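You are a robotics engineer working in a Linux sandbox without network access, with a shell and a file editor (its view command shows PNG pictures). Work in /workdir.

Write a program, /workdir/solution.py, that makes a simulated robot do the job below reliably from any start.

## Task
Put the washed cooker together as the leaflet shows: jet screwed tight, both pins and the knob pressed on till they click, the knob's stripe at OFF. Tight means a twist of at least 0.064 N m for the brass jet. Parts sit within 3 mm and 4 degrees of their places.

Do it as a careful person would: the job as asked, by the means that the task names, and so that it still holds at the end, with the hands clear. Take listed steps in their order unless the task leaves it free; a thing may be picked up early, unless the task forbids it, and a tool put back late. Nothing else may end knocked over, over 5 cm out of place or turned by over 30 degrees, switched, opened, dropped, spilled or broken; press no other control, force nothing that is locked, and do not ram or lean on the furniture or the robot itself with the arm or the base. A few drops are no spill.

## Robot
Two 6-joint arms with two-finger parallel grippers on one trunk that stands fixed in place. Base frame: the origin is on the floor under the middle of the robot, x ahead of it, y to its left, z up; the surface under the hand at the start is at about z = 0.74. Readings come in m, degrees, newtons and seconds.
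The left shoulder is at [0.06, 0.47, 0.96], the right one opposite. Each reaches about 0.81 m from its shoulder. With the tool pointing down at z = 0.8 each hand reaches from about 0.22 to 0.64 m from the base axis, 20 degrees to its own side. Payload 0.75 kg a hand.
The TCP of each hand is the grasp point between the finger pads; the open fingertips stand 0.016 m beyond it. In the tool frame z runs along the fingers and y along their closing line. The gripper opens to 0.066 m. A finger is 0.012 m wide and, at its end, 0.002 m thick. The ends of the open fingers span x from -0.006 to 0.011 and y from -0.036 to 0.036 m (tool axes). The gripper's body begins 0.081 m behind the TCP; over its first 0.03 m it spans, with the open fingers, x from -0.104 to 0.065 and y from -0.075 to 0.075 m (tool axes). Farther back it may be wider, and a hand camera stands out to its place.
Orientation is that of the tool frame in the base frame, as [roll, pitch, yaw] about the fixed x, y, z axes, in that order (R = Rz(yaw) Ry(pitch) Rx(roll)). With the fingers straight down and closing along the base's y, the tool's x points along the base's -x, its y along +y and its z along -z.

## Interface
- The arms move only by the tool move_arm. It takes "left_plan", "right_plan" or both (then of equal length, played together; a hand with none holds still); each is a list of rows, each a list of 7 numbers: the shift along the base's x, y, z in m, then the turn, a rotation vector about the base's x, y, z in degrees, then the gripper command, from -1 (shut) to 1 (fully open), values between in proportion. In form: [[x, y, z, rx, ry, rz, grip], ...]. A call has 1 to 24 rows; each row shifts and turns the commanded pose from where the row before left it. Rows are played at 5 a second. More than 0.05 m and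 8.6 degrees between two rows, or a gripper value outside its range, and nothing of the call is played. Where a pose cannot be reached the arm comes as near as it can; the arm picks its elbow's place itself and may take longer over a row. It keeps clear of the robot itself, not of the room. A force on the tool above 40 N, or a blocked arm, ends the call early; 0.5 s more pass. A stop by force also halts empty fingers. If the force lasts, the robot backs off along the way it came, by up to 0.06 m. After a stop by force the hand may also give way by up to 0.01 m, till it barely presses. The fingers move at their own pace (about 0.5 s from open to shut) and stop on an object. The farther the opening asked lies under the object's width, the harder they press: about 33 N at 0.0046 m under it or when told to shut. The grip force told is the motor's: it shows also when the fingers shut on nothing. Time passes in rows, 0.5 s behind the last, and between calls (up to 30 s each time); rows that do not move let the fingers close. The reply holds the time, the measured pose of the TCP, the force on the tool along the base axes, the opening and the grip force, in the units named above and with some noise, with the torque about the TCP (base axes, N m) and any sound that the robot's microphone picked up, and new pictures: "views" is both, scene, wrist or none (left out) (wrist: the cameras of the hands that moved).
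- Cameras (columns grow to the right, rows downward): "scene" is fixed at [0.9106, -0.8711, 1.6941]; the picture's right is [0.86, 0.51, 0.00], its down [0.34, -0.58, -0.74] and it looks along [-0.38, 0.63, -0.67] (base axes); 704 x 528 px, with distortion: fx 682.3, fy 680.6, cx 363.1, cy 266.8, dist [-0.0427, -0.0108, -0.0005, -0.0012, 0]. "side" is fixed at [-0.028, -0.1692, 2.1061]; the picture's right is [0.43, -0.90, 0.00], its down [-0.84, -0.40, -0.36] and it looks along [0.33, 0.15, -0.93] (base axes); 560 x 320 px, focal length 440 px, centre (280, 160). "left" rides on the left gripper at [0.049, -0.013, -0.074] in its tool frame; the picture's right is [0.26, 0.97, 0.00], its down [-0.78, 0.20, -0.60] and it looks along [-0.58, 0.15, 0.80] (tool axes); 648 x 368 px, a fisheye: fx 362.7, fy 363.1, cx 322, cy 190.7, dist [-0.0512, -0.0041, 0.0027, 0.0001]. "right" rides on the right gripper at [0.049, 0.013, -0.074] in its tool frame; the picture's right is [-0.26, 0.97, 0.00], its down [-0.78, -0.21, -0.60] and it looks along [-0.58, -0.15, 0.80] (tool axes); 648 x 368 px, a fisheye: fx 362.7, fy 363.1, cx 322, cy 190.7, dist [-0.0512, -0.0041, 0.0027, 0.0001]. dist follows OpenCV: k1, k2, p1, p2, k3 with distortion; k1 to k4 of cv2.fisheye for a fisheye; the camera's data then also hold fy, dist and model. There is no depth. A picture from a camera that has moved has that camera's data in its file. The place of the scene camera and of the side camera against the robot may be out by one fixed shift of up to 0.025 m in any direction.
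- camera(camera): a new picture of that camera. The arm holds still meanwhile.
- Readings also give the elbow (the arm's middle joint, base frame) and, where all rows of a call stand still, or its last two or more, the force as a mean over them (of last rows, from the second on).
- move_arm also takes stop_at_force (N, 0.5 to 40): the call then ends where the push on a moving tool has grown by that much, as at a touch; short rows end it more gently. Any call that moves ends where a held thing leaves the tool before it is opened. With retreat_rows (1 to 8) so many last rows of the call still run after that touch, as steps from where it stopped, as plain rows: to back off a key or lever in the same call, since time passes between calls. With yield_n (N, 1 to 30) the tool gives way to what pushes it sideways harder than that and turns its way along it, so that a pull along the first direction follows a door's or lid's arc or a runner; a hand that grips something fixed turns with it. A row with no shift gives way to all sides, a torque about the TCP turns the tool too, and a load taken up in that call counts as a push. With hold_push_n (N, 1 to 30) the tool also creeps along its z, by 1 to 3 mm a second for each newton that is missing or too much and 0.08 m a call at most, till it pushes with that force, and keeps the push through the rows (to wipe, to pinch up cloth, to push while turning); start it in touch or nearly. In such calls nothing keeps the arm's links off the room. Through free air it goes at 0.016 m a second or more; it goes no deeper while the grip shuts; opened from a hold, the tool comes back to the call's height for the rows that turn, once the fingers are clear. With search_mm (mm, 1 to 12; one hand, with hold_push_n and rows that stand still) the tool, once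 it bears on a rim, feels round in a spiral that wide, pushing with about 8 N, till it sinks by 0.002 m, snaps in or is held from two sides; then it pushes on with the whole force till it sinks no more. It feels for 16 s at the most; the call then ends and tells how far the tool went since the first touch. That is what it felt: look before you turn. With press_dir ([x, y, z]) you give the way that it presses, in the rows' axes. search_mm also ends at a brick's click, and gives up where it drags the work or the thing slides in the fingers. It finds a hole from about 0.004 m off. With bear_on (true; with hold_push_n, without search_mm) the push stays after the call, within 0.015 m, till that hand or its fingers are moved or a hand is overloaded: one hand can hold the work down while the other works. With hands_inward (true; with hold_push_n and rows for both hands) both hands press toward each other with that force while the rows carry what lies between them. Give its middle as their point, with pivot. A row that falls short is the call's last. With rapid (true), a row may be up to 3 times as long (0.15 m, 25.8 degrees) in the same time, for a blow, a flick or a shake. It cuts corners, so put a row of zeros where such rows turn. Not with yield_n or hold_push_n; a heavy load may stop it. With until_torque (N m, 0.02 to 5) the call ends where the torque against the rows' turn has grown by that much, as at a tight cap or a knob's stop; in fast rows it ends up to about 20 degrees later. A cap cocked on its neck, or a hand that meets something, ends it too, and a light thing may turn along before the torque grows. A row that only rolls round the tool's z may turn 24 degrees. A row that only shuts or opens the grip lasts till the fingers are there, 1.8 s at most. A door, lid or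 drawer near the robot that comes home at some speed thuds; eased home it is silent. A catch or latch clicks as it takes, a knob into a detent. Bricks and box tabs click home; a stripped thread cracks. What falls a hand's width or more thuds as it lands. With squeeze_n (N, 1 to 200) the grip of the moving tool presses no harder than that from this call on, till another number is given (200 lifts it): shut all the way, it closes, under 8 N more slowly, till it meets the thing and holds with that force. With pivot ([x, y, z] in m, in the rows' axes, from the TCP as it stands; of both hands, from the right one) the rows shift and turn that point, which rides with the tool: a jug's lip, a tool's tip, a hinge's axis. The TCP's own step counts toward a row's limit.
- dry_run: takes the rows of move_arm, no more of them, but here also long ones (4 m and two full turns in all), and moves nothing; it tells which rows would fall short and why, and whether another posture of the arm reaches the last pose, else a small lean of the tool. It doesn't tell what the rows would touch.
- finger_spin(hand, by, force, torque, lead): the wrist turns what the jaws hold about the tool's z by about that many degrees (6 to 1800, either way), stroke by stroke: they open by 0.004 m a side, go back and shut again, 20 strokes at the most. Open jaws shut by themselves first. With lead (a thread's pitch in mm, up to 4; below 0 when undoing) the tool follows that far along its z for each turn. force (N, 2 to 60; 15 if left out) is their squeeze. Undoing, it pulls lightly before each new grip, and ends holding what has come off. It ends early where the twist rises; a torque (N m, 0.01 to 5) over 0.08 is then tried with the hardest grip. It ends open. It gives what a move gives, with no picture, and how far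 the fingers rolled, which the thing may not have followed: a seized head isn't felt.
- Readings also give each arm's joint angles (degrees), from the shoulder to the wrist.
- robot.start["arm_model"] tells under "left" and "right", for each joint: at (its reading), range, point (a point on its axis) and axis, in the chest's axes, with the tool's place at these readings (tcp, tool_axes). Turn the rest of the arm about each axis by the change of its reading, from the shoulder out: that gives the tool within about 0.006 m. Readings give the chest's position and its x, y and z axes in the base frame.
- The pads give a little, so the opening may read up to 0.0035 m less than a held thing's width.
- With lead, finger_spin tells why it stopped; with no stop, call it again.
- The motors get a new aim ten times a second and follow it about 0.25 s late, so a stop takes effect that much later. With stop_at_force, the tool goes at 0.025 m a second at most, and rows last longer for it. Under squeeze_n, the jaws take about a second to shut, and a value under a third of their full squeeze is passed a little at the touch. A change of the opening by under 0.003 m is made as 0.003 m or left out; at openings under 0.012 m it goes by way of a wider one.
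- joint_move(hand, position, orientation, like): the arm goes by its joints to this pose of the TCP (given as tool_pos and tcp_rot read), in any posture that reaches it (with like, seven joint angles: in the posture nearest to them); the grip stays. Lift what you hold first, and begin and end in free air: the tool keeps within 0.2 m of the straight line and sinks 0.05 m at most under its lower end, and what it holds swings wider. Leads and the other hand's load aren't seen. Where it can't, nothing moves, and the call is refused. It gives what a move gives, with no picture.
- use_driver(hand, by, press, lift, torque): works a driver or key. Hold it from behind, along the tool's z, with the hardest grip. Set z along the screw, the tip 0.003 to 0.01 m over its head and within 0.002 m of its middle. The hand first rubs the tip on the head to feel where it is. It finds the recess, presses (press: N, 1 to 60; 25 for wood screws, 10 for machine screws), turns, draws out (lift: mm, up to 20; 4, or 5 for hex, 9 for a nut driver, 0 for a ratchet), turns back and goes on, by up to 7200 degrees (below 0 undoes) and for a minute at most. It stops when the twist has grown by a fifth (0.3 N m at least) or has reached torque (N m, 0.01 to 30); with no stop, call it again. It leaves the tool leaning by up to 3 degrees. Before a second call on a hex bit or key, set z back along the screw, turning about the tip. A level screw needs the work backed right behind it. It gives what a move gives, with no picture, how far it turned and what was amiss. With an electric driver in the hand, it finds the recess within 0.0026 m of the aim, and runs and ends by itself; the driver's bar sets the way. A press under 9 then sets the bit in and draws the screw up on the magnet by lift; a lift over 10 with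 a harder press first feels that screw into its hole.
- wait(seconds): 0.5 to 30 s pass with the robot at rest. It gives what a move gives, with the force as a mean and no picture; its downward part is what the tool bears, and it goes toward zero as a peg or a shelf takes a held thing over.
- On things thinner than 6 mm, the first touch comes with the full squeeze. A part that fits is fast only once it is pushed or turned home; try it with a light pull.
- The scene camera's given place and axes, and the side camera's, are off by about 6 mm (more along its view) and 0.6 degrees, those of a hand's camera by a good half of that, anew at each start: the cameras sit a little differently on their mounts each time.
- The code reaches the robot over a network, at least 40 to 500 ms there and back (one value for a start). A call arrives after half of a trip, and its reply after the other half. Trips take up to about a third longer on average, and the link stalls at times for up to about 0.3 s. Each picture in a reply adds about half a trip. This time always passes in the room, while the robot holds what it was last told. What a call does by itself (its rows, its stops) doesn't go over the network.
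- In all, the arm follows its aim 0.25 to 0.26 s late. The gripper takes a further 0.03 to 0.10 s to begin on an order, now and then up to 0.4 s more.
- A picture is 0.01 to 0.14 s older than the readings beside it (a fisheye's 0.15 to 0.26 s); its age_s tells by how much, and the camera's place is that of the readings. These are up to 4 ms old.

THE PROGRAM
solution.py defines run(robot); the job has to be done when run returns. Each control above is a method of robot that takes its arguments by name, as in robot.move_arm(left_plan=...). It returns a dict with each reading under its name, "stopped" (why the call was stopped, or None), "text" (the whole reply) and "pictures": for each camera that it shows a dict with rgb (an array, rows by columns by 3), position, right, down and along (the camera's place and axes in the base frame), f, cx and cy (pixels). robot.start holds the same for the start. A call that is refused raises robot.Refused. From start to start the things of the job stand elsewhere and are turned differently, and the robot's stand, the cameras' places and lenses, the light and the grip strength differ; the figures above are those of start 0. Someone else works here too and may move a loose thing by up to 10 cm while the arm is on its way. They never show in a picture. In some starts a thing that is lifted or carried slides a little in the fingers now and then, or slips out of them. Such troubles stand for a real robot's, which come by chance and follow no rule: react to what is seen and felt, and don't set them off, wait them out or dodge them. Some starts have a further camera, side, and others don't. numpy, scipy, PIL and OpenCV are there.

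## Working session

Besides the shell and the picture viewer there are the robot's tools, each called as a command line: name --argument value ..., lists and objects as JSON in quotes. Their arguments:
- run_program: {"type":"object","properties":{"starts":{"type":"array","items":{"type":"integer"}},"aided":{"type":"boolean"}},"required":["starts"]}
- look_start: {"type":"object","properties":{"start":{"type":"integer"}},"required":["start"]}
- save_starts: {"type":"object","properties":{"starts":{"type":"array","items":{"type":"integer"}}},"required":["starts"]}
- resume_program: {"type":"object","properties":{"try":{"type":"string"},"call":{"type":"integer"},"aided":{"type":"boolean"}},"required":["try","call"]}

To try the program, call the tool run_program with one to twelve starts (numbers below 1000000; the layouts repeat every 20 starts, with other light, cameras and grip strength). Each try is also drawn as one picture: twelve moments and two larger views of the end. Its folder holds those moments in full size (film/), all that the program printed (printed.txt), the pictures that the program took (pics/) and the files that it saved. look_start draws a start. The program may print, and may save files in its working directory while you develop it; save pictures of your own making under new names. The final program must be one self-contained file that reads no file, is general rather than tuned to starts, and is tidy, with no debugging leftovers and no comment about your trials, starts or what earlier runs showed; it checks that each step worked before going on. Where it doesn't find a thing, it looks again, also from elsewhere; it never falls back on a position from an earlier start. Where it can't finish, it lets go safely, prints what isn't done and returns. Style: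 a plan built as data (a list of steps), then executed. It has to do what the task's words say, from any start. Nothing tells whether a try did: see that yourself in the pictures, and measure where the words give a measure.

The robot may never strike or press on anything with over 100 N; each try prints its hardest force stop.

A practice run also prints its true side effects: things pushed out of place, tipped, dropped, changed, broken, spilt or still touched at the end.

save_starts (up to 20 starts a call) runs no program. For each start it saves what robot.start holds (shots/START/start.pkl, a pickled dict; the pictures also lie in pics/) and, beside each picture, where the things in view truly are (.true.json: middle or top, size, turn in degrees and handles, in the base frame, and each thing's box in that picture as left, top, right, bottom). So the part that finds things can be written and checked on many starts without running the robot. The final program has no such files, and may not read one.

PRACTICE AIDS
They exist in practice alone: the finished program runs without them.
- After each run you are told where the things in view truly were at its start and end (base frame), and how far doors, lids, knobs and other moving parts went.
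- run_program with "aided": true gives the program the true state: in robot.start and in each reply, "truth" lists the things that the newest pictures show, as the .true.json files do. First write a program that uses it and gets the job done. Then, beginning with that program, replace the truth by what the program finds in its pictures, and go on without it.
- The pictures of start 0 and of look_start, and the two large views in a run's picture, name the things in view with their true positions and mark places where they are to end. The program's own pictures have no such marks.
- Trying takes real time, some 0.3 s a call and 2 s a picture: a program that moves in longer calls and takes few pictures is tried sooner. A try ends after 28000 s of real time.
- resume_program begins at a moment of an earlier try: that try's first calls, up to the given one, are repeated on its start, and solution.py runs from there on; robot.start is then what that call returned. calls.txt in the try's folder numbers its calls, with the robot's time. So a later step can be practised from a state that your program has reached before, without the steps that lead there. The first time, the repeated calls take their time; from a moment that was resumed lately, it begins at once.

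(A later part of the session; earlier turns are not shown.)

```bash
cd /workdir; echo == 29; sed -n '/STEP jet /,/STEP jetT/p' runs/037_start29/log.txt | grep -v "settle" | cut -c1-170 | head -32; echo == 38;  sed -n '/STEP sensor /,/STEP head/p' runs/037_start38/log.txt | grep -v "settle\|see_cooker True" | cut -c1-170
```

```text
== 29
[86] STEP jet 301s
[89]   found right [ 433.6 -437.5  742.4] T-err [ 0.3 -0.5 -1.6] yaw -3 Ttilt 0 looks 1
[89]   pick lean 3 azimuth -3 radial 5 facing 48 radial 48
[101]   sink [ 1.3 -0.1 -0.2  0.2 -0.2 -0.6] F [1.2, 0.0, 2.1] 99/0.77 174/0.80
[108]   held [ 0.1 -0.5 -0.3  0.1  0.  -0.2] 110/0.72 1 open 13.7 T-err [ 0.9  0.  -1. ] yaw -2 Ttilt 0
[111]   held [ 0.2  0.  -0.1  0.   0.1 -0.1] 108/0.70 1 open 13.7 T-err [-0.1  0.3  0.1] yaw -2 Ttilt 1
[111]   see_cooker True [-0.2  0.2  0.   0.   0.   0.1] 220/0.75
[117]     push -4.0 [ 1.5 -0.   2.8] rot [ 0.  -0.3  0.3] F [-6.1, -5.9, 4.8] T-seat [ 0.3 -0.1  3. ] yaw -121 Ttilt 0
[117]   dab at [-0.3  0.   6.6] -> [ 1.7 -0.  -3.8] T-seat [ 0.3 -0.1  3. ] yaw -121 Ttilt 0
[118]   before let go [ 1.7 -1.   2.6] push 0.0
[121]   left T-seat [ 0.3 -0.1  3. ] yaw -157 Ttilt 0 -> T-seat [ 0.3 -0.1  3. ] yaw -157 Ttilt 0
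[127]   inspect [-2.3 -1.8  3.1] [-5.8  7.3  1.5] 104/0.48 cooker 288/0.71 276/0. | T-seat [ 0.3 -0.1  3. ] yaw -157 Ttilt 0
[127]   RECOVER  the brass jet sits askew 
[133]   found right [452.9 -33.9 803.3] T-err [-0.2  0.   0.3] yaw -0 Ttilt 0 looks 1
[133]   pick lean 3 azimuth 20 radial 48 facing 48 radial 48
[143]   sink [ 0.3  0.9 -1.3  0.1  0.1  0.1] F [1.9, 0.6, 1.6] 103/0.79 161/0.74
[148]     push 2.0 [-5.8  0.1  4.6] rot [ 0.3  1.8 -0.2] F [-6.9, -8.3, -15.3] T-seat [-0.7  0.7  4. ] yaw -155 Ttilt 0
[149]     push 5.0 [-5.1  0.6  6.8] rot [ 0.4  1.7 -0.2] F [-5.7, -6.3, -13.7] T-seat [-0.7  0.3  6. ] yaw -156 Ttilt 1
[150]     push 8.0 [-2.   1.8  9.3] rot [ 0.3  1.  -0. ] F [6.5, 7.7, -14.5] T-seat [-0.7 -0.2  8. ] yaw -156 Ttilt 2
[153]   held [-1.  -0.5  7.5  0.8 -8.5  1.2] 47/0.31 96/0.69 95/0.69 21 open 13.7 T-err [-2.8 -4.7  1.8] yaw -2 Ttilt 8
[154]    STOP stopped in row 3 (right hand): the held thing left the tool; the commanded pose 
[154]   RECOVER  stopped in row 3 (right hand): the held thing left the tool; the commanded pose is now the {'name': 'brass jet', 'centre': [0.457, -0.033, 0.813], 'size'
[169]   found right [452.5 -38.5 807.3] T-err [-0.6 -4.9  4.3] yaw 1 Ttilt 0 looks 4
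[169]   pick lean 3 azimuth 23 radial 48 facing 48 radial 48
[184]   sink [ 1.1  1.   1.4  0.1 -0.3 -0.6] F [-3.0, -3.0, 2.5] 95/0.80 136/0.72
[189]     push 2.0 [-5.8 -3.4  4.5] rot [ 0.1  1.4 -0.2] F [3.2, 2.3, -13.2] T-seat [-0.6 -0.3  4. ] yaw -153 Ttilt 0
[190]     push 5.0 [-6.  -3.3  5.1] rot [ 0.1  1.5 -0.2] F [0.6, -0.7, -14.5] T-seat [-0.6 -0.3  4. ] yaw -153 Ttilt 0
[191]     push 8.0 [-3.9 -3.2  6.1] rot [ 0.1  1.  -0.2] F [7.8, 7.2, -14.2] T-seat [-0.7  0.3  4. ] yaw -153 Ttilt 0
[192]     push 11.0 [-3.6 -3.3  6.4] rot [ 0.1  0.9 -0.2] F [-1.7, -1.6, -16.7] T-seat [ 0.4 -0.7  4. ] yaw -153 Ttilt 0
[193]     push 14.0 [-1.8 -3.7 10.6] rot [-0.   0.5 -0.2] F [-5.8, -6.4, -17.3] T-seat [0.3 0.3 3. ] yaw -126 Ttilt 0
[194]    STOP stopped in row 5 (right hand): the held thing left the tool; the commanded pose 
[194]   RECOVER  stopped in row 5 (right hand): the held thing left the tool; the commanded pose is now the {'name': 'brass jet', 'centre': [0.457, -0.034, 0.813], 'size'
== 38
[343] STEP sensor 1013s
[347]   find_cooker left [ 1.   0.2  0.   0.   0.  -0.2]
[350]   found left [335.6 284.1 748.7] T-err [-1.1 -1.3 -0.3] Ttilt 0 looks 1
[350]   pick lean 21 azimuth 12 radial -34 facing -45 radial -45
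[361]   sink [ 0.1 -0.8 -0.7 -0.2 -0.3 -0.2] F [-0.5, -1.1, 3.2] 65/0.78 108/0.79
[368]   held [ 0.1  0.3 -0.  -0.1  0.   0. ] 67/0.68 1 open 7.5 T-err [-1.7 -1.2  0.6] Ttilt 0
[371]   held [ 0.1  0.  -0.1 -0.1  0.   0. ] 72/0.72 1 open 7.5 T-err [-0.7 -0.4  0.1] Ttilt 2
[377]     push -4.0 [-0.6  0.4  4.1] rot [ 0.2 -0.1  0.3] F [-4.1, 4.1, 6.9] T-seat [1.2 0.4 5.5] yaw 34 Ttilt 4
[377]   dab at [-0.2  0.   7. ] -> [-0.4  0.4 -2.9] T-seat [1.2 0.4 5.5] yaw 34 Ttilt 4
[379]     push -6.0 [-0.6  0.2  3.2] rot [ 0.2 -0.1  0.2] F [1.2, 0.4, 10.3] T-seat [1.2 0.4 4.5] yaw 34 Ttilt 4
[380]     push -9.0 [-0.5  0.4  2.5] rot [ 0.2 -0.1  0.2] F [0.0, -0.1, 12.5] T-seat [1.2 0.4 3.5] yaw 34 Ttilt 4
[381]     push -12.0 [-0.6  0.4  2. ] rot [ 0.2 -0.1  0.3] F [3.7, -3.8, 13.6] T-seat [1.2 0.4 3.5] yaw 34 Ttilt 4
[382]    HEARD snap
[382]     push -15.0 [-1.2  0.1 -0.5] rot [0.2 0.2 0.2] F [4.9, -4.4, 12.4] T-seat [1.1 1.4 0.5] yaw 33 Ttilt 6
[382]   before let go [-1.2  0.1 -0.5] push -15.0
[385]   left T-seat [1.1 1.4 0.5] yaw 33 Ttilt 6 -> T-seat [1.1 1.4 0.5] yaw 33 Ttilt 6
[394]   inspect [-0.9 -0.5  0.7] [-3.6  5.7  0. ] 138/0.77 cooker 241/0.66 282/0. | T-seat [1.1 1.4 0.5] yaw 33 Ttilt 6
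[394] STEP spark 1140s
[397]   found left [337.9 246.2 748.5] T-err [-0.  -1.4 -0.5] Ttilt 0 looks 1
[397]   pick lean 6 azimuth -36 radial -39 facing -45 radial -50
[408]   sink [-1.1  0.4  0.   0.3 -0.  -0.7] F [-3.0, 1.1, 2.6] 66/0.84 116/0.87
[415]   held [-1.1  0.2 -0.5  0.1 -0.1 -0. ] 67/0.68 1 open 8.8 T-err [-0.7 -1.8 -0.1] Ttilt 0
[418]   held [-0.   0.   0.3  0.  -0.1 -0. ] 56/0.56 35/0.42 33/0.38 21 open 8.8 T-err [ 0.4 -1.4 -0.1] Ttilt 0
[426]     push -4.0 [-0.2 -0.3  4.1] rot [ 0.  -0.2 -0.2] F [3.2, -4.7, 7.6] T-seat [1.3 0.5 4.5] yaw 90 Ttilt 4
[426]   dab at [-0.3  0.   7. ] -> [ 0.  -0.3 -2.9] T-seat [1.3 0.5 4.5] yaw 90 Ttilt 4
[428]     push -6.0 [ 0.  -0.2  3.1] rot [-0.  -0.3 -0. ] F [1.5, -0.6, 10.0] T-seat [1.3 0.5 3.5] yaw 90 Ttilt 4
[429]    HEARD snap
[429]     push -9.0 [-0.  -0.4 -0.4] rot [-0.1 -0.4 -0. ] F [2.7, -1.9, 11.5] T-seat [1.3 0.5 0.5] yaw 90 Ttilt 4
[429]   before let go [-0.  -0.4 -0.4] push -9.0
[432]   left T-seat [1.3 0.5 0.5] yaw 90 Ttilt 4 -> T-seat [1.3 0.5 0.5] yaw 90 Ttilt 4
[441]   inspect [0.1 0.4 0.2] [-1.5  1.3  0. ] 117/0.65 cooker 331/0.70 396/0. | T-seat [1.3 0.5 0.5] yaw 90 Ttilt 4
[441] STEP sensorS 1267s
[445]   find_cooker right [ 0.1  0.   0.   0.   0.  -0.2]
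[458]   sink [ 0.4 -0.3  1.2 -0.   0.  -0.2] F [0.7, -0.1, 0.8] 280/0.59
[464]   left T-seat [0.2 0.3 0.5] yaw 34 Ttilt 1 -> T-seat [0.2 0.3 0.5] yaw 34 Ttilt 1
[473]   inspect [-0.3 -0.1  0.8] [ 0.  -0.8 -0. ] 129/0.73 cooker 263/0.67 313/0. | T-seat [0.2 0.3 0.5] yaw 34 Ttilt 1
[473] STEP sparkS 1331s
[486]   sink [-0.6 -0.9 -1.2 -0.3 -0.1  0.3] F [2.1, 3.0, 2.7] 318/0.59
[492]   left T-seat [0.3 0.4 0.5] yaw 91 Ttilt 1 -> T-seat [0.3 0.4 0.5] yaw 91 Ttilt 1
[501]   inspect [ 0.1 -0.4  1. ] [-0.9  0.4  0. ] 120/0.64 cooker 332/0.63 331/0. | T-seat [0.3 0.4 0.5] yaw 91 Ttilt 1
[501] STEP head 1382s
```

```bash
cd /workdir; for s in 31 32; do echo == $s;  sed -n '/STEP sensor /,/STEP head/p' runs/037_start$s/log.txt | grep -v "settle\|see_cooker True\|  push" | cut -c1-150; done; grep "find_cooker" runs/037_start32/log.txt | head -3
```

```text
== 31
[526] STEP sensor 1657s
[530]   find_cooker left [ 1.6 -0.1  0.   0.   0.  -0. ]
[533]   found left [321.2 279.5 748.9] T-err [ 0.6  0.7 -0.1] Ttilt 0 looks 1
[533]   pick lean 6 azimuth -36 radial -36 facing -53 radial -54
[546]   sink [-0.5  1.8 -0.8  0.1  0.1 -0.8] F [-2.9, 2.3, 2.5] 57/0.74 94/0.71
[553]   held [-0.4  0.5 -0.5 -0.  -0.1  0. ] 73/0.72 1 open 7.4 T-err [ 0.2  1.  -0.6] Ttilt 0
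[556]   held [ 0.1  0.  -0.2 -0.1 -0.   0. ] 76/0.74 1 open 7.4 T-err [-0.   1.1 -0.6] Ttilt 1
[561]   dab at [-0.2  0.   7. ] -> [-0.7  0.2 -2.1] T-seat [-1.2  1.   4.5] yaw 179 Ttilt 8
[566]   held [-0.9  0.1 -0.1  0.  -3.  -0. ] 68/0.67 1 open 7.4 T-err [ 1.2 -1.   1.1] Ttilt 8
[570]   dab at [ 0.2 -0.   7. ] -> [-0.3  0.7 -3.8] T-seat [-0.2  1.   2.5] yaw 179 Ttilt 6
[572]    HEARD snap
[572]   before let go [ 0.3  0.9 -0.1] push -6.0
[575]   left T-seat [-0.2  0.  -0.5] yaw 179 Ttilt 5 -> T-seat [-0.2  0.  -0.5] yaw 179 Ttilt 5
[584]   inspect [ 0.2 -0.6  0.4] [-4.9 -3.5  0. ] 127/0.77 cooker 335/0.79 364/0. | T-seat [-0.2  0.  -0.5] yaw 179 Ttilt 5
[584] STEP spark 1794s
[587]   found left [319.9 242.2 748. ] T-err [-0.3  0.3 -1. ] Ttilt 0 looks 1
[587]   pick lean 0 azimuth -36 radial -41 facing -53 radial -49
[598]   sink [-0.3  0.6  0.2 -0.  -0.5  0.1] F [1.2, -1.5, 3.0] 71/0.90 114/0.85
[605]   held [-0.2  0.2  0.1  0.  -0.1 -0. ] 62/0.63 42/0.49 39/0.44 21 open 8.9 T-err [ 0.2  1.2 -0.1] Ttilt 0
[608]   held [-0.1  0.   0.1 -0.1 -0.1  0. ] 59/0.60 39/0.45 35/0.41 21 open 8.9 T-err [-0.4  0.9  0.5] Ttilt 0
[613]   dab at [-0.3  0.   7. ] -> [-0.7  0.6 -2.5] T-seat [-0.4  1.2  4.5] yaw 172 Ttilt 6
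[615]    HEARD snap
[615]   before let go [-1.   0.5  0.2] push -6.0
[618]   left T-seat [-0.3  0.2  0.5] yaw 173 Ttilt 6 -> T-seat [-0.3  0.2  0.5] yaw 173 Ttilt 6
[627]   inspect [ 0.3 -0.1 -0.1] [-4.6 -4.  -0. ] 109/0.60 cooker 395/0.74 377/0. | T-seat [-0.3  0.2  0.5] yaw 173 Ttilt 6
[627] STEP sensorS 1898s
[631]   find_cooker right [ 0.2 -0.4  0.   0.   0.  -0. ]
[643]   sink [-0.3  0.  -0.2  0.1 -0.1  0. ] F [1.7, 2.4, 2.6] 267/0.63
[649]   left T-seat [ 0.8  0.1 -0.5] yaw 179 Ttilt 2 -> T-seat [ 0.8  0.1 -0.5] yaw 179 Ttilt 2
[658]   inspect [-0.2 -0.2  0.4] [-2.7  1.5  0. ] 120/0.71 cooker 292/0.66 308/0. | T-seat [ 0.8  0.1 -0.5] yaw 179 Ttilt 2
[658] STEP sparkS 1955s
[670]   sink [ 0.3 -0.1  1.7  0.3 -0.  -0. ] F [0.5, 2.5, 3.5] 272/0.59
[676]   left T-seat [0.7 0.3 0.5] yaw 173 Ttilt 3 -> T-seat [0.7 0.3 0.5] yaw 173 Ttilt 3
[685]   inspect [-0.3 -0.1  0.6] [-2.4  2.4  0. ] 119/0.62 cooker 328/0.67 272/0. | T-seat [0.7 0.3 0.5] yaw 173 Ttilt 3
[685]   RECOVER  the spark pin sits askew 
[692]   find_cooker left [ 0.2 -0.1  0.   0.   0.  -0.1]
[707]   sink [ 0.4 -0.1  0.5 -0.1 -0.2  0.1] F [0.9, -0.2, 2.2] 367/0.71
[713]   left T-seat [ 0.7 -0.7  0.5] yaw 173 Ttilt 1 -> T-seat [ 0.7 -0.7  0.5] yaw 173 Ttilt 1
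[722]   inspect [ 0.   0.1 -0.1] [-0.9  0.5 -0. ] 124/0.68 cooker 411/0.76 369/0. | T-seat [ 0.7 -0.7  0.5] yaw 173 Ttilt 1
[722] STEP head 2070s
== 32
[430] STEP sensor 1190s
[434]   find_cooker left [-0.6 -0.8  0.   0.   0.  -0.2]
[437]   found left [333.5 313.2 748.9] T-err [-1.2  0.3 -0.1] Ttilt 0 looks 1
[437]   pick lean 0 azimuth -24 radial -30 facing -61 radial -58
[449]   sink [ 0.  -0.6  0.1 -0.1 -0.3  0.6] F [-0.8, -1.1, 3.3] 59/0.79 91/0.70
[456]   held [ 0.6  0.2  0.4  0.  -0.   0. ] 60/0.63 40/0.50 42/0.49 21 open 7.6 T-err [-1.5  1.   0.8] Ttilt 0
[459]   held [ 0.2 -0.1  0.1 -0.1  0.  -0. ] 64/0.67 1 open 7.6 T-err [-1.8  0.6  0.9] Ttilt 1
[464]   dab at [-0.3 -0.   7. ] -> [-1.4  0.2 -2.9] T-seat [-0.7  2.   2.5] yaw 138 Ttilt 7
[465]    HEARD snap
[465]   before let go [-1.8 -0.1  2.1] push -4.0
[468]   left T-seat [-0.7  2.   0.5] yaw 138 Ttilt 7 -> T-seat [-0.7  2.   0.5] yaw 137 Ttilt 7
[477]   inspect [ 0.4 -0.5  0.3] [-5.8 -3.3  0. ] 126/0.75 cooker 341/0.78 359/0. | T-seat [-0.7  2.   0.5] yaw 137 Ttilt 7
[477] STEP spark 1300s
[480]   found left [329.2 273.7 748.4] T-err [-1.5 -0.5 -0.6] Ttilt 0 looks 1
[480]   pick lean 0 azimuth -36 radial -36 facing -49 radial -53
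[492]   sink [ 0.9 -0.3  0.1 -0.   0.1 -0. ] F [-4.6, 1.9, 1.2] 68/0.88 113/0.85
[499]   held [-0.9  0.2 -0.4 -0.1 -0.1  0. ] 66/0.66 1 open 8.9 T-err [-1.2 -0.  -0.5] Ttilt 0
[502]   held [-0.2  0.   0.1 -0.1 -0.1  0. ] 66/0.66 1 open 8.9 T-err [-0.3 -0.5  0.1] Ttilt 0
[507]   dab at [-0.2  0.   7. ] -> [ 0.3  0.2 -1.4] T-seat [0.3 1.  5.5] yaw 166 Ttilt 1
[512]   held [-0.4  0.   0.1 -0.1 -1.2 -0. ] 64/0.64 22/0.27 26/0.31 21 open 8.9 T-err [ 0.6 -0.8  0.7] Ttilt 1
[516]   dab at [ 0.3 -0.2  7. ] -> [-0.2  0.7 -3.1] T-seat [0.3 1.  4.5] yaw 166 Ttilt 1
[519]    HEARD snap
[519]   before let go [ 0.2  0.5 -0.5] push -9.0
[522]   left T-seat [0.3 0.  0.5] yaw 166 Ttilt 1 -> T-seat [0.3 0.  0.5] yaw 166 Ttilt 1
[531]   inspect [0.1 0.7 0.1] [0.7 0.3 0. ] 122/0.68 cooker 374/0.71 321/0. | T-seat [0.3 0.  0.5] yaw 166 Ttilt 1
[531] STEP sensorS 1436s
[535]   find_cooker right [-0. -0.  0.  0.  0. -0.]
[547]   sink [-0.5 -0.7 -0.8  0.1  0.1 -0.1] F [-2.0, -4.0, 1.8] 305/0.72
[553]   left T-seat [1.3 1.  0.5] yaw 137 Ttilt 3 -> T-seat [1.3 1.  0.5] yaw 137 Ttilt 3
[562]   inspect [0.  0.3 0.5] [-2.   2.8  0. ] 120/0.73 cooker 319/0.73 378/0. | T-seat [1.3 1.  0.5] yaw 137 Ttilt 3
[562]   RECOVER  the flame sensor sits askew 
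[569]   find_cooker left [1.  0.5 0.  0.  0.  0.2]
[580]   sink [ 0.3 -0.6 -0.2 -0.1 -0.   0.1] F [-0.7, -0.9, 1.2] 428/0.72
[586]   left T-seat [0.3 1.  1.5] yaw 137 Ttilt 1 -> T-seat [0.3 1.  1.5] yaw 137 Ttilt 1
[595]   inspect [ 0.2 -0.4  0.5] [-1.6 -0.5 -0. ] 119/0.74 cooker 341/0.78 372/0. | T-seat [0.3 1.  1.5] yaw 137 Ttilt 1
[595] STEP sparkS 1571s
[599]   find_cooker right [-0.1 -0.2  0.   0.   0.   0.1]
[611]   sink [-0.4 -0.1  0.4 -0.   0.1  0.1] F [0.2, 0.7, 1.4] 355/0.72
[617]   left T-seat [0.3 0.  0.5] yaw 166 Ttilt 1 -> T-seat [0.3 0.  0.5] yaw 166 Ttilt 0
[626]   inspect [0.1 0.2 0.3] [-0.3  0.2 -0. ] 115/0.63 cooker 351/0.68 330/0. | T-seat [0.3 0.  0.5] yaw 166 Ttilt 0
[626] STEP head 1629s
[434]   find_cooker left [-0.6 -0.8  0.   0.   0.  -0.2]
[535]   find_cooker right [-0. -0.  0.  0.  0. -0.]
[569]   find_cooker left [1.  0.5 0.  0.  0.  0.2]
```

```bash
cd /workdir; ls; wc -l src/*.py; ls dev; ls runs 2>/dev/null | tail -20
```

```text
__pycache__
dev
pics
runs
shots
solution.py
src
start0
tmp
  100 src/a_geometry.py
  134 src/b_shapes.py
  228 src/c_view.py
  258 src/d_arm.py
   85 src/e_parts.py
   87 src/f_survey.py
   49 src/f_zfind.py
   29 src/g_work.py
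  152 src/h_scout.py
  184 src/i_hand.py
  166 src/j_fit.py
  130 src/k_job.py
 1602 total
b2.py
b3.py
base0.py
bodyfit.py
build.sh
col.py
cookfit.py
core.py
d1.py
d2.py
dev.sh
ed.py
fing.py
fing2.py
jx.py
kin0.py
lay.py
models.py
mont.py
p1.py
p2.py
plan0.py
plot.py
rim2.py
rim3.py
rimfit.py
s1.py
s2.py
shapefit.py
sheet.py
show.py
spy.py
t1.py
t2.py
t3.py
t4.py
t5.py
t6.py
t7.py
v1.py
v2.py
vis0.py
x0.py
x1.py
z.py
033_start1
034_start1
034_start2
034_start3
035_start3
036_start18
036_start3
036_start4
037_start20
037_start21
037_start24
037_start25
037_start26
037_start27
037_start28
037_start29
037_start30
037_start31
037_start32
037_start38
```

```bash
cd /workdir; cat src/a_*.py src/b_*.py src/c_*.py
```

```text
import copy
from collections import namedtuple

import cv2
import numpy as np
from scipy.optimize import least_squares
from scipy.spatial.transform import Rotation

MM = 0.001
DEG = np.pi / 180
UP = np.array([0.0, 0.0, 1.0])


class Setback(Exception):
    """An attempt at a step has failed."""


# ---------------------------------------------------------------- poses (4 x 4)

def frame(at=(0, 0, 0), axes=np.eye(3)):
    pose = np.eye(4)
    pose[:3, :3], pose[:3, 3] = axes, at
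    return pose


def spin(rotvec):
    return cv2.Rodrigues(np.asarray(rotvec, float))[0]


def rotvec(axes):
    return Rotation.from_matrix(axes).as_rotvec()


def about(axis, degrees):
    return spin(np.eye(3)["xyz".index(axis)] * degrees * DEG)


def upright(at, yaw=0.0):
    return frame(at, about("z", yaw))


def inverse(pose):
    return frame(-pose[:3, :3].T @ pose[:3, 3], pose[:3, :3].T)


def carry(pose, points):
    return np.asarray(points, float) @ pose[:3, :3].T + pose[:3, 3]


def nudged(pose, twist):
    """The pose shifted by twist[:3] and turned about its own origin by twist[3:]."""
    return frame(pose[:3, 3] + twist[:3], spin(twist[3:]) @ pose[:3, :3])


def shifted(pose, by):
    return frame(pose[:3, 3] + by, pose[:3, :3])


def gap(start, end):
    """The twist that takes one pose to another."""
    return np.r_[end[:3, 3] - start[:3, 3], rotvec(end[:3, :3] @ start[:3, :3].T)]


def heading(vector):
    return np.arctan2(vector[1], vector[0]) / DEG


def yaw_of(pose):
    return heading(pose[:3, 0])


def tilt_of(pose):
    return np.arccos(np.clip(pose[2, 2], -1, 1)) / DEG


def wrap(degrees, period=360):
    return (degrees + period / 2) % period - period / 2


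def flat(vector):
    return float(np.hypot(vector[0], vector[1]))


def unit(vectors):
    return vectors / (np.linalg.norm(vectors, axis=-1, keepdims=True) + 1e-12)


def squared_up(axes):
    u, _, v = np.linalg.svd(np.array(axes, float))
    return u @ v


def spread(*sigmas):
    """Standard deviations of a pose: three in mm, three in degrees."""
    return np.array(sigmas, float) * ([MM] * 3 + [DEG] * 3)


def hinged(pose, point, shift_axes, turn_axes):
    """The six twists of a pose that shift it along some axes and turn it about others through a point."""
    return np.block([[shift_axes, np.cross(turn_axes.T, pose[:3, 3] - point).T], [np.zeros((3, 3)), turn_axes]])


# ---------------------------------------------------------------- shapes (sizes in mm)

SKIN = 0.35 * MM


def line(a, b, step):
    """Points along a straight edge, and its direction at each."""
    count = max(1, int(np.linalg.norm(b - a) / step))
    return a + (b - a) * ((np.arange(count) + 0.5) / count)[:, None], np.tile(unit(b - a), (count, 1))


def slab(points, eye, low, high):
    """The stretch (0 to 1) of each sight line that runs between two heights."""
    if high - low < 2 * SKIN:
        return np.zeros((2, len(points)))
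    rise = eye[2] - points[:, 2]
    rise = np.where(abs(rise) < 1e-9, 1e-9, rise)
    a, b = (low + SKIN - points[:, 2]) / rise, (high - SKIN - points[:, 2]) / rise
    return np.maximum(np.minimum(a, b), 0), np.minimum(np.maximum(a, b), 1)


class Round:
    """A disc, ring or cone. Rims: T and B are its top and bottom, t and b its bore's, S its sides."""

    def __init__(self, low, high, radius, bore=0, top=None, at=(0, 0), colour="grey", rims="TBtbS"):
        self.low, self.high, self.radius, self.bore = low * MM, high * MM, radius * MM, bore * MM
        self.top = self.radius if top is None else top * MM
        self.at, self.colour, self.rims = np.r_[at, 0] * MM, colour, rims

    def circle(self, radius, height, step):
        count = int(np.clip(2 * np.pi * radius / step, 10, 72))
        angle = np.arange(count) * 2 * np.pi / count
        out = np.c_[np.cos(angle), np.sin(angle), np.zeros(count)]
        return self.at + radius * out + height * UP, np.cross(UP, out)

    def moved(self, by):
        twin = copy.copy(self)
        twin.at, twin.low, twin.high = self.at + by * [1, 1, 0], self.low + by[2], self.high + by[2]
        return twin

    def edges(self, eye, step):
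        rims = dict(T=(self.top, self.high), B=(self.radius, self.low),
                    t=(self.bore, self.high), b=(self.bore, self.low))
        found = [self.circle(*rim, step) for key, rim in rims.items() if key in self.rims and rim[0]]
        away = eye - self.at
        if "S" in self.rims and flat(away) > 1.5 * self.radius:
            for side in (-1, 1):
                out = about("z", heading(away) + side * np.arccos(self.radius / flat(away)) / DEG)[:, 0]
                found.append(line(self.at + self.radius * out + self.low * UP,
                                  self.at + self.top * out + self.high * UP, step))
        return found

    def skin(self, step):
        levels = (0.25, 0.75)
        top = [self.circle(self.bore + k * (self.top - self.bore), self.high, step)[0] for k in levels]
        wall = [self.circle(self.radius + k * (self.top - self.radius),
                            self.low + k * (self.high - self.low), step)[0] for k in levels]
        return np.vstack(top + wall)

    def distance(self, points):
        out = np.linalg.norm((points - self.at)[:, :2], axis=1)
        return np.max([out - self.radius, self.bore - out, points[:, 2] - self.high, self.low - points[:, 2]], 0)

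    def hides(self, points, eye):
        first, last = slab(points, eye, self.low, self.high)
        start, way = (points - self.at)[:, :2], (eye - points)[:, :2]
        nearest = np.clip(-(start * way).sum(1) / ((way * way).sum(1) + 1e-12), first, last)
        near, a, b = (np.linalg.norm(start + way * t[:, None], axis=1) for t in (nearest, first, last))
        return (first < last) & (near < min(self.radius, self.top) - SKIN) & (np.maximum(a, b) > self.bore + SKIN)


class Prism:
    """An upright prism on a convex outline that runs anticlockwise."""

    def __init__(self, low, high, outline, colour="grey", rims="TBS"):
        self.low, self.high, self.colour, self.rims = low * MM, high * MM, colour, rims
        self.corners = np.c_[outline, np.zeros(len(outline))] * MM
        self.next, self.radius = np.roll(self.corners, -1, 0), np.linalg.norm(self.corners, axis=1).max()

    def moved(self, by):
        return Prism((self.low + by[2]) / MM, (self.high + by[2]) / MM, (self.corners + by)[:, :2] / MM, self.colour, self.rims)

    def edges(self, eye, step):
        found = []
        for a, b in zip(self.corners, self.next):
            low, high = self.low * UP, self.high * UP
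            ends = dict(T=(a + high, b + high), B=(a + low, b + low), S=(a + low, a + high))
            found += [line(*ends[key], max(step, np.linalg.norm(b - a) / 40)) for key in self.rims]
        return found

    def skin(self, step):
        middle = self.corners.mean(0)
        rim = np.vstack([line(a, b, step)[0] for a, b in zip(self.corners, self.next)])
        return np.vstack([(rim + middle) / 2 + self.high * UP, rim + (self.low + self.high) / 2 * UP])

    def distance(self, points):
        sides = [(points - a) @ unit(np.cross(b - a, UP)) for a, b in zip(self.corners, self.next)]
        return np.max(sides + [points[:, 2] - self.high, self.low - points[:, 2]], 0)

    def hides(self, points, eye):
        first, last = slab(points, eye, self.low, self.high)
        for a, b in zip(self.corners, self.next):
            out = unit(np.cross(b - a, UP))
            outside, rate = (points - a) @ out + SKIN, (eye - points) @ out
            crossing = -outside / np.where(abs(rate) < 1e-9, 1e-9, rate)
            first = np.where(rate < 0, np.maximum(first, crossing), first)
            last = np.where(rate < 0, last, np.minimum(last, crossing))
        return first < last


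def box(x0, x1, y0, y1, yaw=0):
    return np.array([(x0, y0), (x1, y0), (x1, y1), (x0, y1)]) @ about("z", yaw)[:2, :2].T


def polygon(radius, sides):
    return np.array([about("z", k * 360 / sides)[:2, 0] * radius for k in range(sides)])


def hidden(solids, pose, points, eye):
    """Which points the solids, standing at pose, hide from the eye."""
    back = inverse(pose)
    points, eye = carry(back, points), carry(back, eye)
    return np.any([solid.hides(points, eye) for solid in solids], 0)


def outline(solids, pose, eye, step):
    """The visible edges of the solids, in their own frame: points and directions."""
    eye = carry(inverse(pose), eye)
    edges = [edge for solid in solids for edge in solid.edges(eye, step)]
    points, ways = (np.vstack(column) for column in zip(*edges))
    seen = ~hidden(solids, np.eye(4), points, eye)
    return points[seen], ways[seen]


# ---------------------------------------------------------------- pictures

# One finger in the tool frame (mm; y counts from its inner face): its crisp edges, and its bulk.
FINGER_EDGES = np.array([[(7.2, 0, 15.5), (-0.9, 0, 15.5)],
                         [(-2.5, 0.2, 13.1), (-11.3, 2.6, -11.6)],
                         [(8.3, 3.2, 13.9), (11.7, 9.8, -2.4)]]) * MM
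FINGER_BULK = [np.array(points) * MM for points in (
    [(8, 0, 15.5), (8, 2.6, 15.5), (-1.7, 0, 15.5), (-1.7, 2.6, 15.5), (16, 18, -22),
     (17, 0, -48), (17, 24, -48), (-24, 6, -48), (-24, 24, -48)],
    [(10 + 12 * np.cos(a), y, -44 + 12 * np.sin(a)) for a in np.arange(12) * np.pi / 6 for y in (8, 38)],
    [(x, y, -48) for x in (-30, 5) for y in (10, 55)])]

# For each colour: the least and the most yellowness, redness and brightness that it shows.
COLOURS = dict(brass=[(0.125, 0, 0.2), (1, 0.13, 2)], copper=[(0.03, 0.12, 0.1), (0.16, 1, 2)],
               red=[(-0.06, 0.09, 0.1), (0.04, 1, 2)], white=[(-0.05, -0.05, 0.72), (0.05, 0.04, 2)],
               grey=[(-0.06, -0.06, 0.25), (0.04, 0.03, 0.92)], black=[(-0.08, -0.08, -1), (0.05, 0.04, 0.6)],
               shade=[(-0.08, -0.08, -1), (0.12, 0.1, 0.55)], enamel=[(-0.08, -0.08, -1), (0.05, 0.04, 0.85)])


def on_fingers(points, opening):
    """Points of one finger, laid on both."""
    return [(points + [0, opening / 2, 0]) * [1, side, 1] for side in (1, -1)]


def sample(image, pixels):
    """The image at these pixels, and 0 outside it."""
    grid = np.asarray(pixels, np.float32).reshape(-1, 2)
    count = len(grid)
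    grid = np.pad(grid, ((0, -count % 256), (0, 0))).reshape(-1, 256, 2)
    values = cv2.remap(image, grid, None, cv2.INTER_LINEAR)
    return values.reshape(-1, *image.shape[2:])[:count].reshape(*np.shape(pixels)[:-1], *image.shape[2:])


class View:
    """A picture of a hand's fisheye camera, taken from a known pose."""

    def __init__(self, picture, pose):
        self.picture, self.rgb, self.pose = picture, picture["rgb"], pose
        self.focal = np.array([picture["f"], picture["fy"]])
        self.centre = np.array([picture["cx"], picture["cy"]])
        self.dist = np.array(picture["dist"][:4])
        self.image = cv2.GaussianBlur(self.rgb.astype(np.float32), (0, 0), 0.7)
        self.free = np.pad(np.ones(np.array(self.rgb.shape[:2]) - 4, np.float32), 2)
        self.blockers, self.maps = [], {}

    @property
    def eye(self):
        return self.pose[:3, 3]

    def bend(self, angle):
        return 1 + angle ** 2 * np.polyval(self.dist[::-1], angle ** 2)

    def project(self, points):
        local = (points - self.eye) @ self.pose[:3, :3]
        off = np.hypot(local[..., 0], local[..., 1]) + 1e-12
        angle = np.minimum(np.arctan2(off, local[..., 2]), 1.5)
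        return local[..., :2] * (angle * self.bend(angle) / off)[..., None] * self.focal + self.centre

    def ray(self, pixels):
        off = (np.asarray(pixels, float) - self.centre) / self.focal
        angle = bent = np.linalg.norm(off, axis=-1, keepdims=True) + 1e-12
        for _ in range(8):
            angle = bent / self.bend(angle)
        return np.concatenate([off / bent * np.sin(angle), np.cos(angle)], -1) @ self.pose[:3, :3].T

    def on_level(self, pixels, height):
        ray = self.ray(pixels)
        return self.eye + ray * ((height - self.eye[2]) / np.minimum(ray[..., 2:], -1e-3))

    def mask_fingers(self, tool, opening):
        for bulk in FINGER_BULK:
            for finger in on_fingers(bulk, opening):
                between = np.linspace(0, 1, 9)[:, None, None, None]
                cloud = (finger[:, None] * between + finger[None] * (1 - between)).reshape(-1, 3)
                hull = cv2.convexHull(np.round(self.project(carry(tool, cloud))).astype(np.int32))
                cv2.fillConvexPoly(self.free, hull, 0)
                cv2.polylines(self.free, [hull], True, 0, 4)

    def sees(self, points):
        seen = sample(self.free, self.project(points)) > 0.99
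        for solids, pose in self.blockers:
            seen &= ~hidden(solids, pose, points, self.eye)
        return seen

    def across(self, points, ways):
        """Where edge points fall in the picture, and the direction across each edge."""
        pixels = self.project(points)
        along = unit(self.project(points + ways * 0.1 * MM) - pixels)
        return pixels, along[..., ::-1] * [1, -1]

    def find_edges(self, pixels, normals, reach):
        """For each point: how far along its normal the likeliest edge lies, and how clear it is."""
        steps = np.arange(-reach - 1.5, reach + 1.51, 0.5)
        comb = pixels[:, None] + normals[:, None] * steps[:, None]
        along = (normals[:, ::-1] * [1, -1])[:, None]
        profile = sum(sample(self.image, comb + k * along) for k in (-1, 0, 1)) / 3
        free = sample(self.free, comb) > 0.99
        slope = np.linalg.norm(profile[:, 2:] - profile[:, :-2], axis=2)
        slope *= 140 / (40 + (profile[:, 2:] + profile[:, :-2]).mean(2) / 2)
        left, middle, right = slope[:, :-2], slope[:, 1:-1], slope[:, 2:]
        peak = (middle >= left) & (middle > right) & free[:, :-4] & free[:, 4:]
        merit = peak * np.minimum(middle, 25 + middle / 10) * np.exp(-(steps[2:-2] / reach) ** 2)
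        best = np.arange(len(pixels)), merit.argmax(1)
        curve = np.minimum(left[best] - 2 * middle[best] + right[best], -1e-6)
        offset = steps[2:-2][best[1]] + np.clip(0.25 * (left[best] - right[best]) / curve, -0.25, 0.25)
        return offset, np.clip((middle[best] - 3) / 10, 0, 1) * peak[best]

    def grain(self, blur):
        """The direction and strength of the picture's edges, spread over blur pixels."""
        if blur not in self.maps:
            gain = 17 / (40 + self.image.mean(2, keepdims=True))
            dx, dy = (cv2.Sobel(self.image, -1, *order) * gain for order in ((1, 0), (0, 1)))
            grain = np.dstack([(dx * dx - dy * dy).sum(2), 2 * (dx * dy).sum(2)])
            grain *= (self.free / ((dx * dx + dy * dy).sum(2) + 50))[..., None]
            self.maps[blur] = cv2.GaussianBlur(grain, (0, 0), blur)
        return self.maps[blur]

    def scan(self, points, ways, shifts, blur):
        """For each shift of these edges: how well the picture's edges run along them, to within blur pixels."""
        x, y = self.across(points + shifts.mean(0), ways)[1].T
        grain = sample(self.grain(blur), self.project(points + shifts[:, None]))
        return (grain * np.c_[x * x - y * y, 2 * x * y]).sum(2).mean(1)

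    def clutter(self, points):
        """How much of the picture at these points is edges, from 0 to 1."""
        return (np.linalg.norm(sample(self.grain(1.6), self.project(points)), axis=1) * self.sees(points)).mean()

    def tint(self, colour):
        """How well each pixel has this colour, from 0 to 1."""
        if colour not in self.maps:
            red, green, blue = self.image.transpose(2, 0, 1)
            total = red + green + blue + 20
            tones = np.dstack([(green - blue) / total, (red - green) / total, total / np.percentile(total, 90)])
            low, high = np.array(COLOURS[colour])
            inside = np.minimum(tones - low, high - tones) / [0.03, 0.03, 0.2] + 0.5
            self.maps[colour] = (np.clip(inside, 0, 1).prod(2) * self.free).astype(np.float32)
        return self.maps[colour]

    def colour_match(self, solids, pose, shifts=np.zeros((1, 3))):
        """For each shift of the solids: how well the picture has their colours."""
        found, shown = 0, 1e-3
        for solid in solids:
            if solid.colour:
                points = carry(pose, solid.skin(max(3 * MM, solid.radius / 2)))
                points = points[~hidden(solids, pose, points, self.eye)]
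                if len(points):
                    pixels = self.project(points + shifts[:, None])
                    found = found + sample(self.tint(solid.colour), pixels).sum(1)
                    shown = shown + sample(self.free, pixels).sum(1)
        return found / shown + np.zeros(len(shifts))


class Fit:
    """A shape's pose as pictures show it."""

    def __init__(self, pose, matched=0.0, expected=0, information=None):
        self.pose, self.matched, self.expected, self.information = pose, matched, expected, information
        self.share = self.merit = matched / max(expected, 12)


def fit_edges(views, edges_of, pose, sigma, reaches, start=None):
    """Moves a shape till its edges lie on those in the pictures; sigma is how far the pose may be off.

    edges_of(view, pose) gives the edges that should show; reaches are the search widths in pixels.
    """
    sigma = np.asarray(sigma)
    loose = sigma if sigma.ndim == 2 else np.diag(sigma)
    twist = np.zeros(6) if start is None else np.linalg.lstsq(loose, gap(pose, start), rcond=None)[0]
    fit = Fit(pose)
    for reach in reaches:
        now = nudged(pose, loose @ twist)
        offsets, weights, slopes = [], [], []
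        for view in views:
            points, ways = edges_of(view, now)
            points, ways = carry(now, points), ways @ now[:3, :3].T
            seen = view.sees(points)
            if not seen.any():
                continue
            points = points[seen]
            pixels, normals = view.across(points, ways[seen])
            offset, weight = view.find_edges(pixels, normals, reach)
            rate = np.stack([((view.project(points + 0.1 * MM * axis) - pixels) * normals).sum(1)
                             for axis in np.eye(3)], 1) / (0.1 * MM)
            offsets.append(offset)
            weights.append(weight)
            slopes.append(np.c_[rate, np.cross(points - now[:3, 3], rate)])
        if not offsets:
            return Fit(pose)
        offset, weight, slope = np.concatenate(offsets), np.concatenate(weights), np.vstack(slopes)
        scale, step = max(reach / 4, 0.7), np.zeros(6)
        for soft in (3, 2, 1.5, 1, 1):
            miss = offset - slope @ loose @ step
            trust = weight / (1 + (miss / (soft * scale)) ** 2) / (1.5 * scale) ** 2
            information = slope.T @ (slope * trust[:, None])
            step = np.linalg.solve(loose.T @ information @ loose + np.eye(6),
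                                   loose.T @ slope.T @ (trust * offset) - twist)
        miss = offset - slope @ loose @ step
        twist = twist + step
        fit = Fit(nudged(pose, loose @ twist), (weight * np.exp(-miss ** 2 / 2)).sum(), len(miss), information)
    return fit


def edges_of(solids):
    def edges(view, pose):
        pixel = np.linalg.norm(view.eye - pose[:3, 3]) / view.focal[0]
        return outline(solids, pose, view.eye, 3.5 * pixel)
    return edges


def fit_shape(views, solids, pose, sigma, reaches=(6, 4, 3, 2.5, 2), start=None):
    return fit_edges(views, edges_of(solids), pose, sigma, reaches, start)


def lattice(step, *halves):
    """Shifts, step apart, out to these half widths along x, y and z."""
    ticks = [np.arange(-int(half / step), int(half / step) + 1) * step for half in halves]
    return np.stack(np.meshgrid(*ticks), -1).reshape(-1, 3)


def peaks(places, scores, apart, count):
    """Indices of the best scores whose places lie apart."""
    scores, found = np.array(scores, float), []
    while len(found) < count and np.isfinite(scores).any():
        found.append(scores.argmax())
        scores[np.linalg.norm(places - places[found[-1]], axis=1) < apart] = -np.inf
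    return found
```

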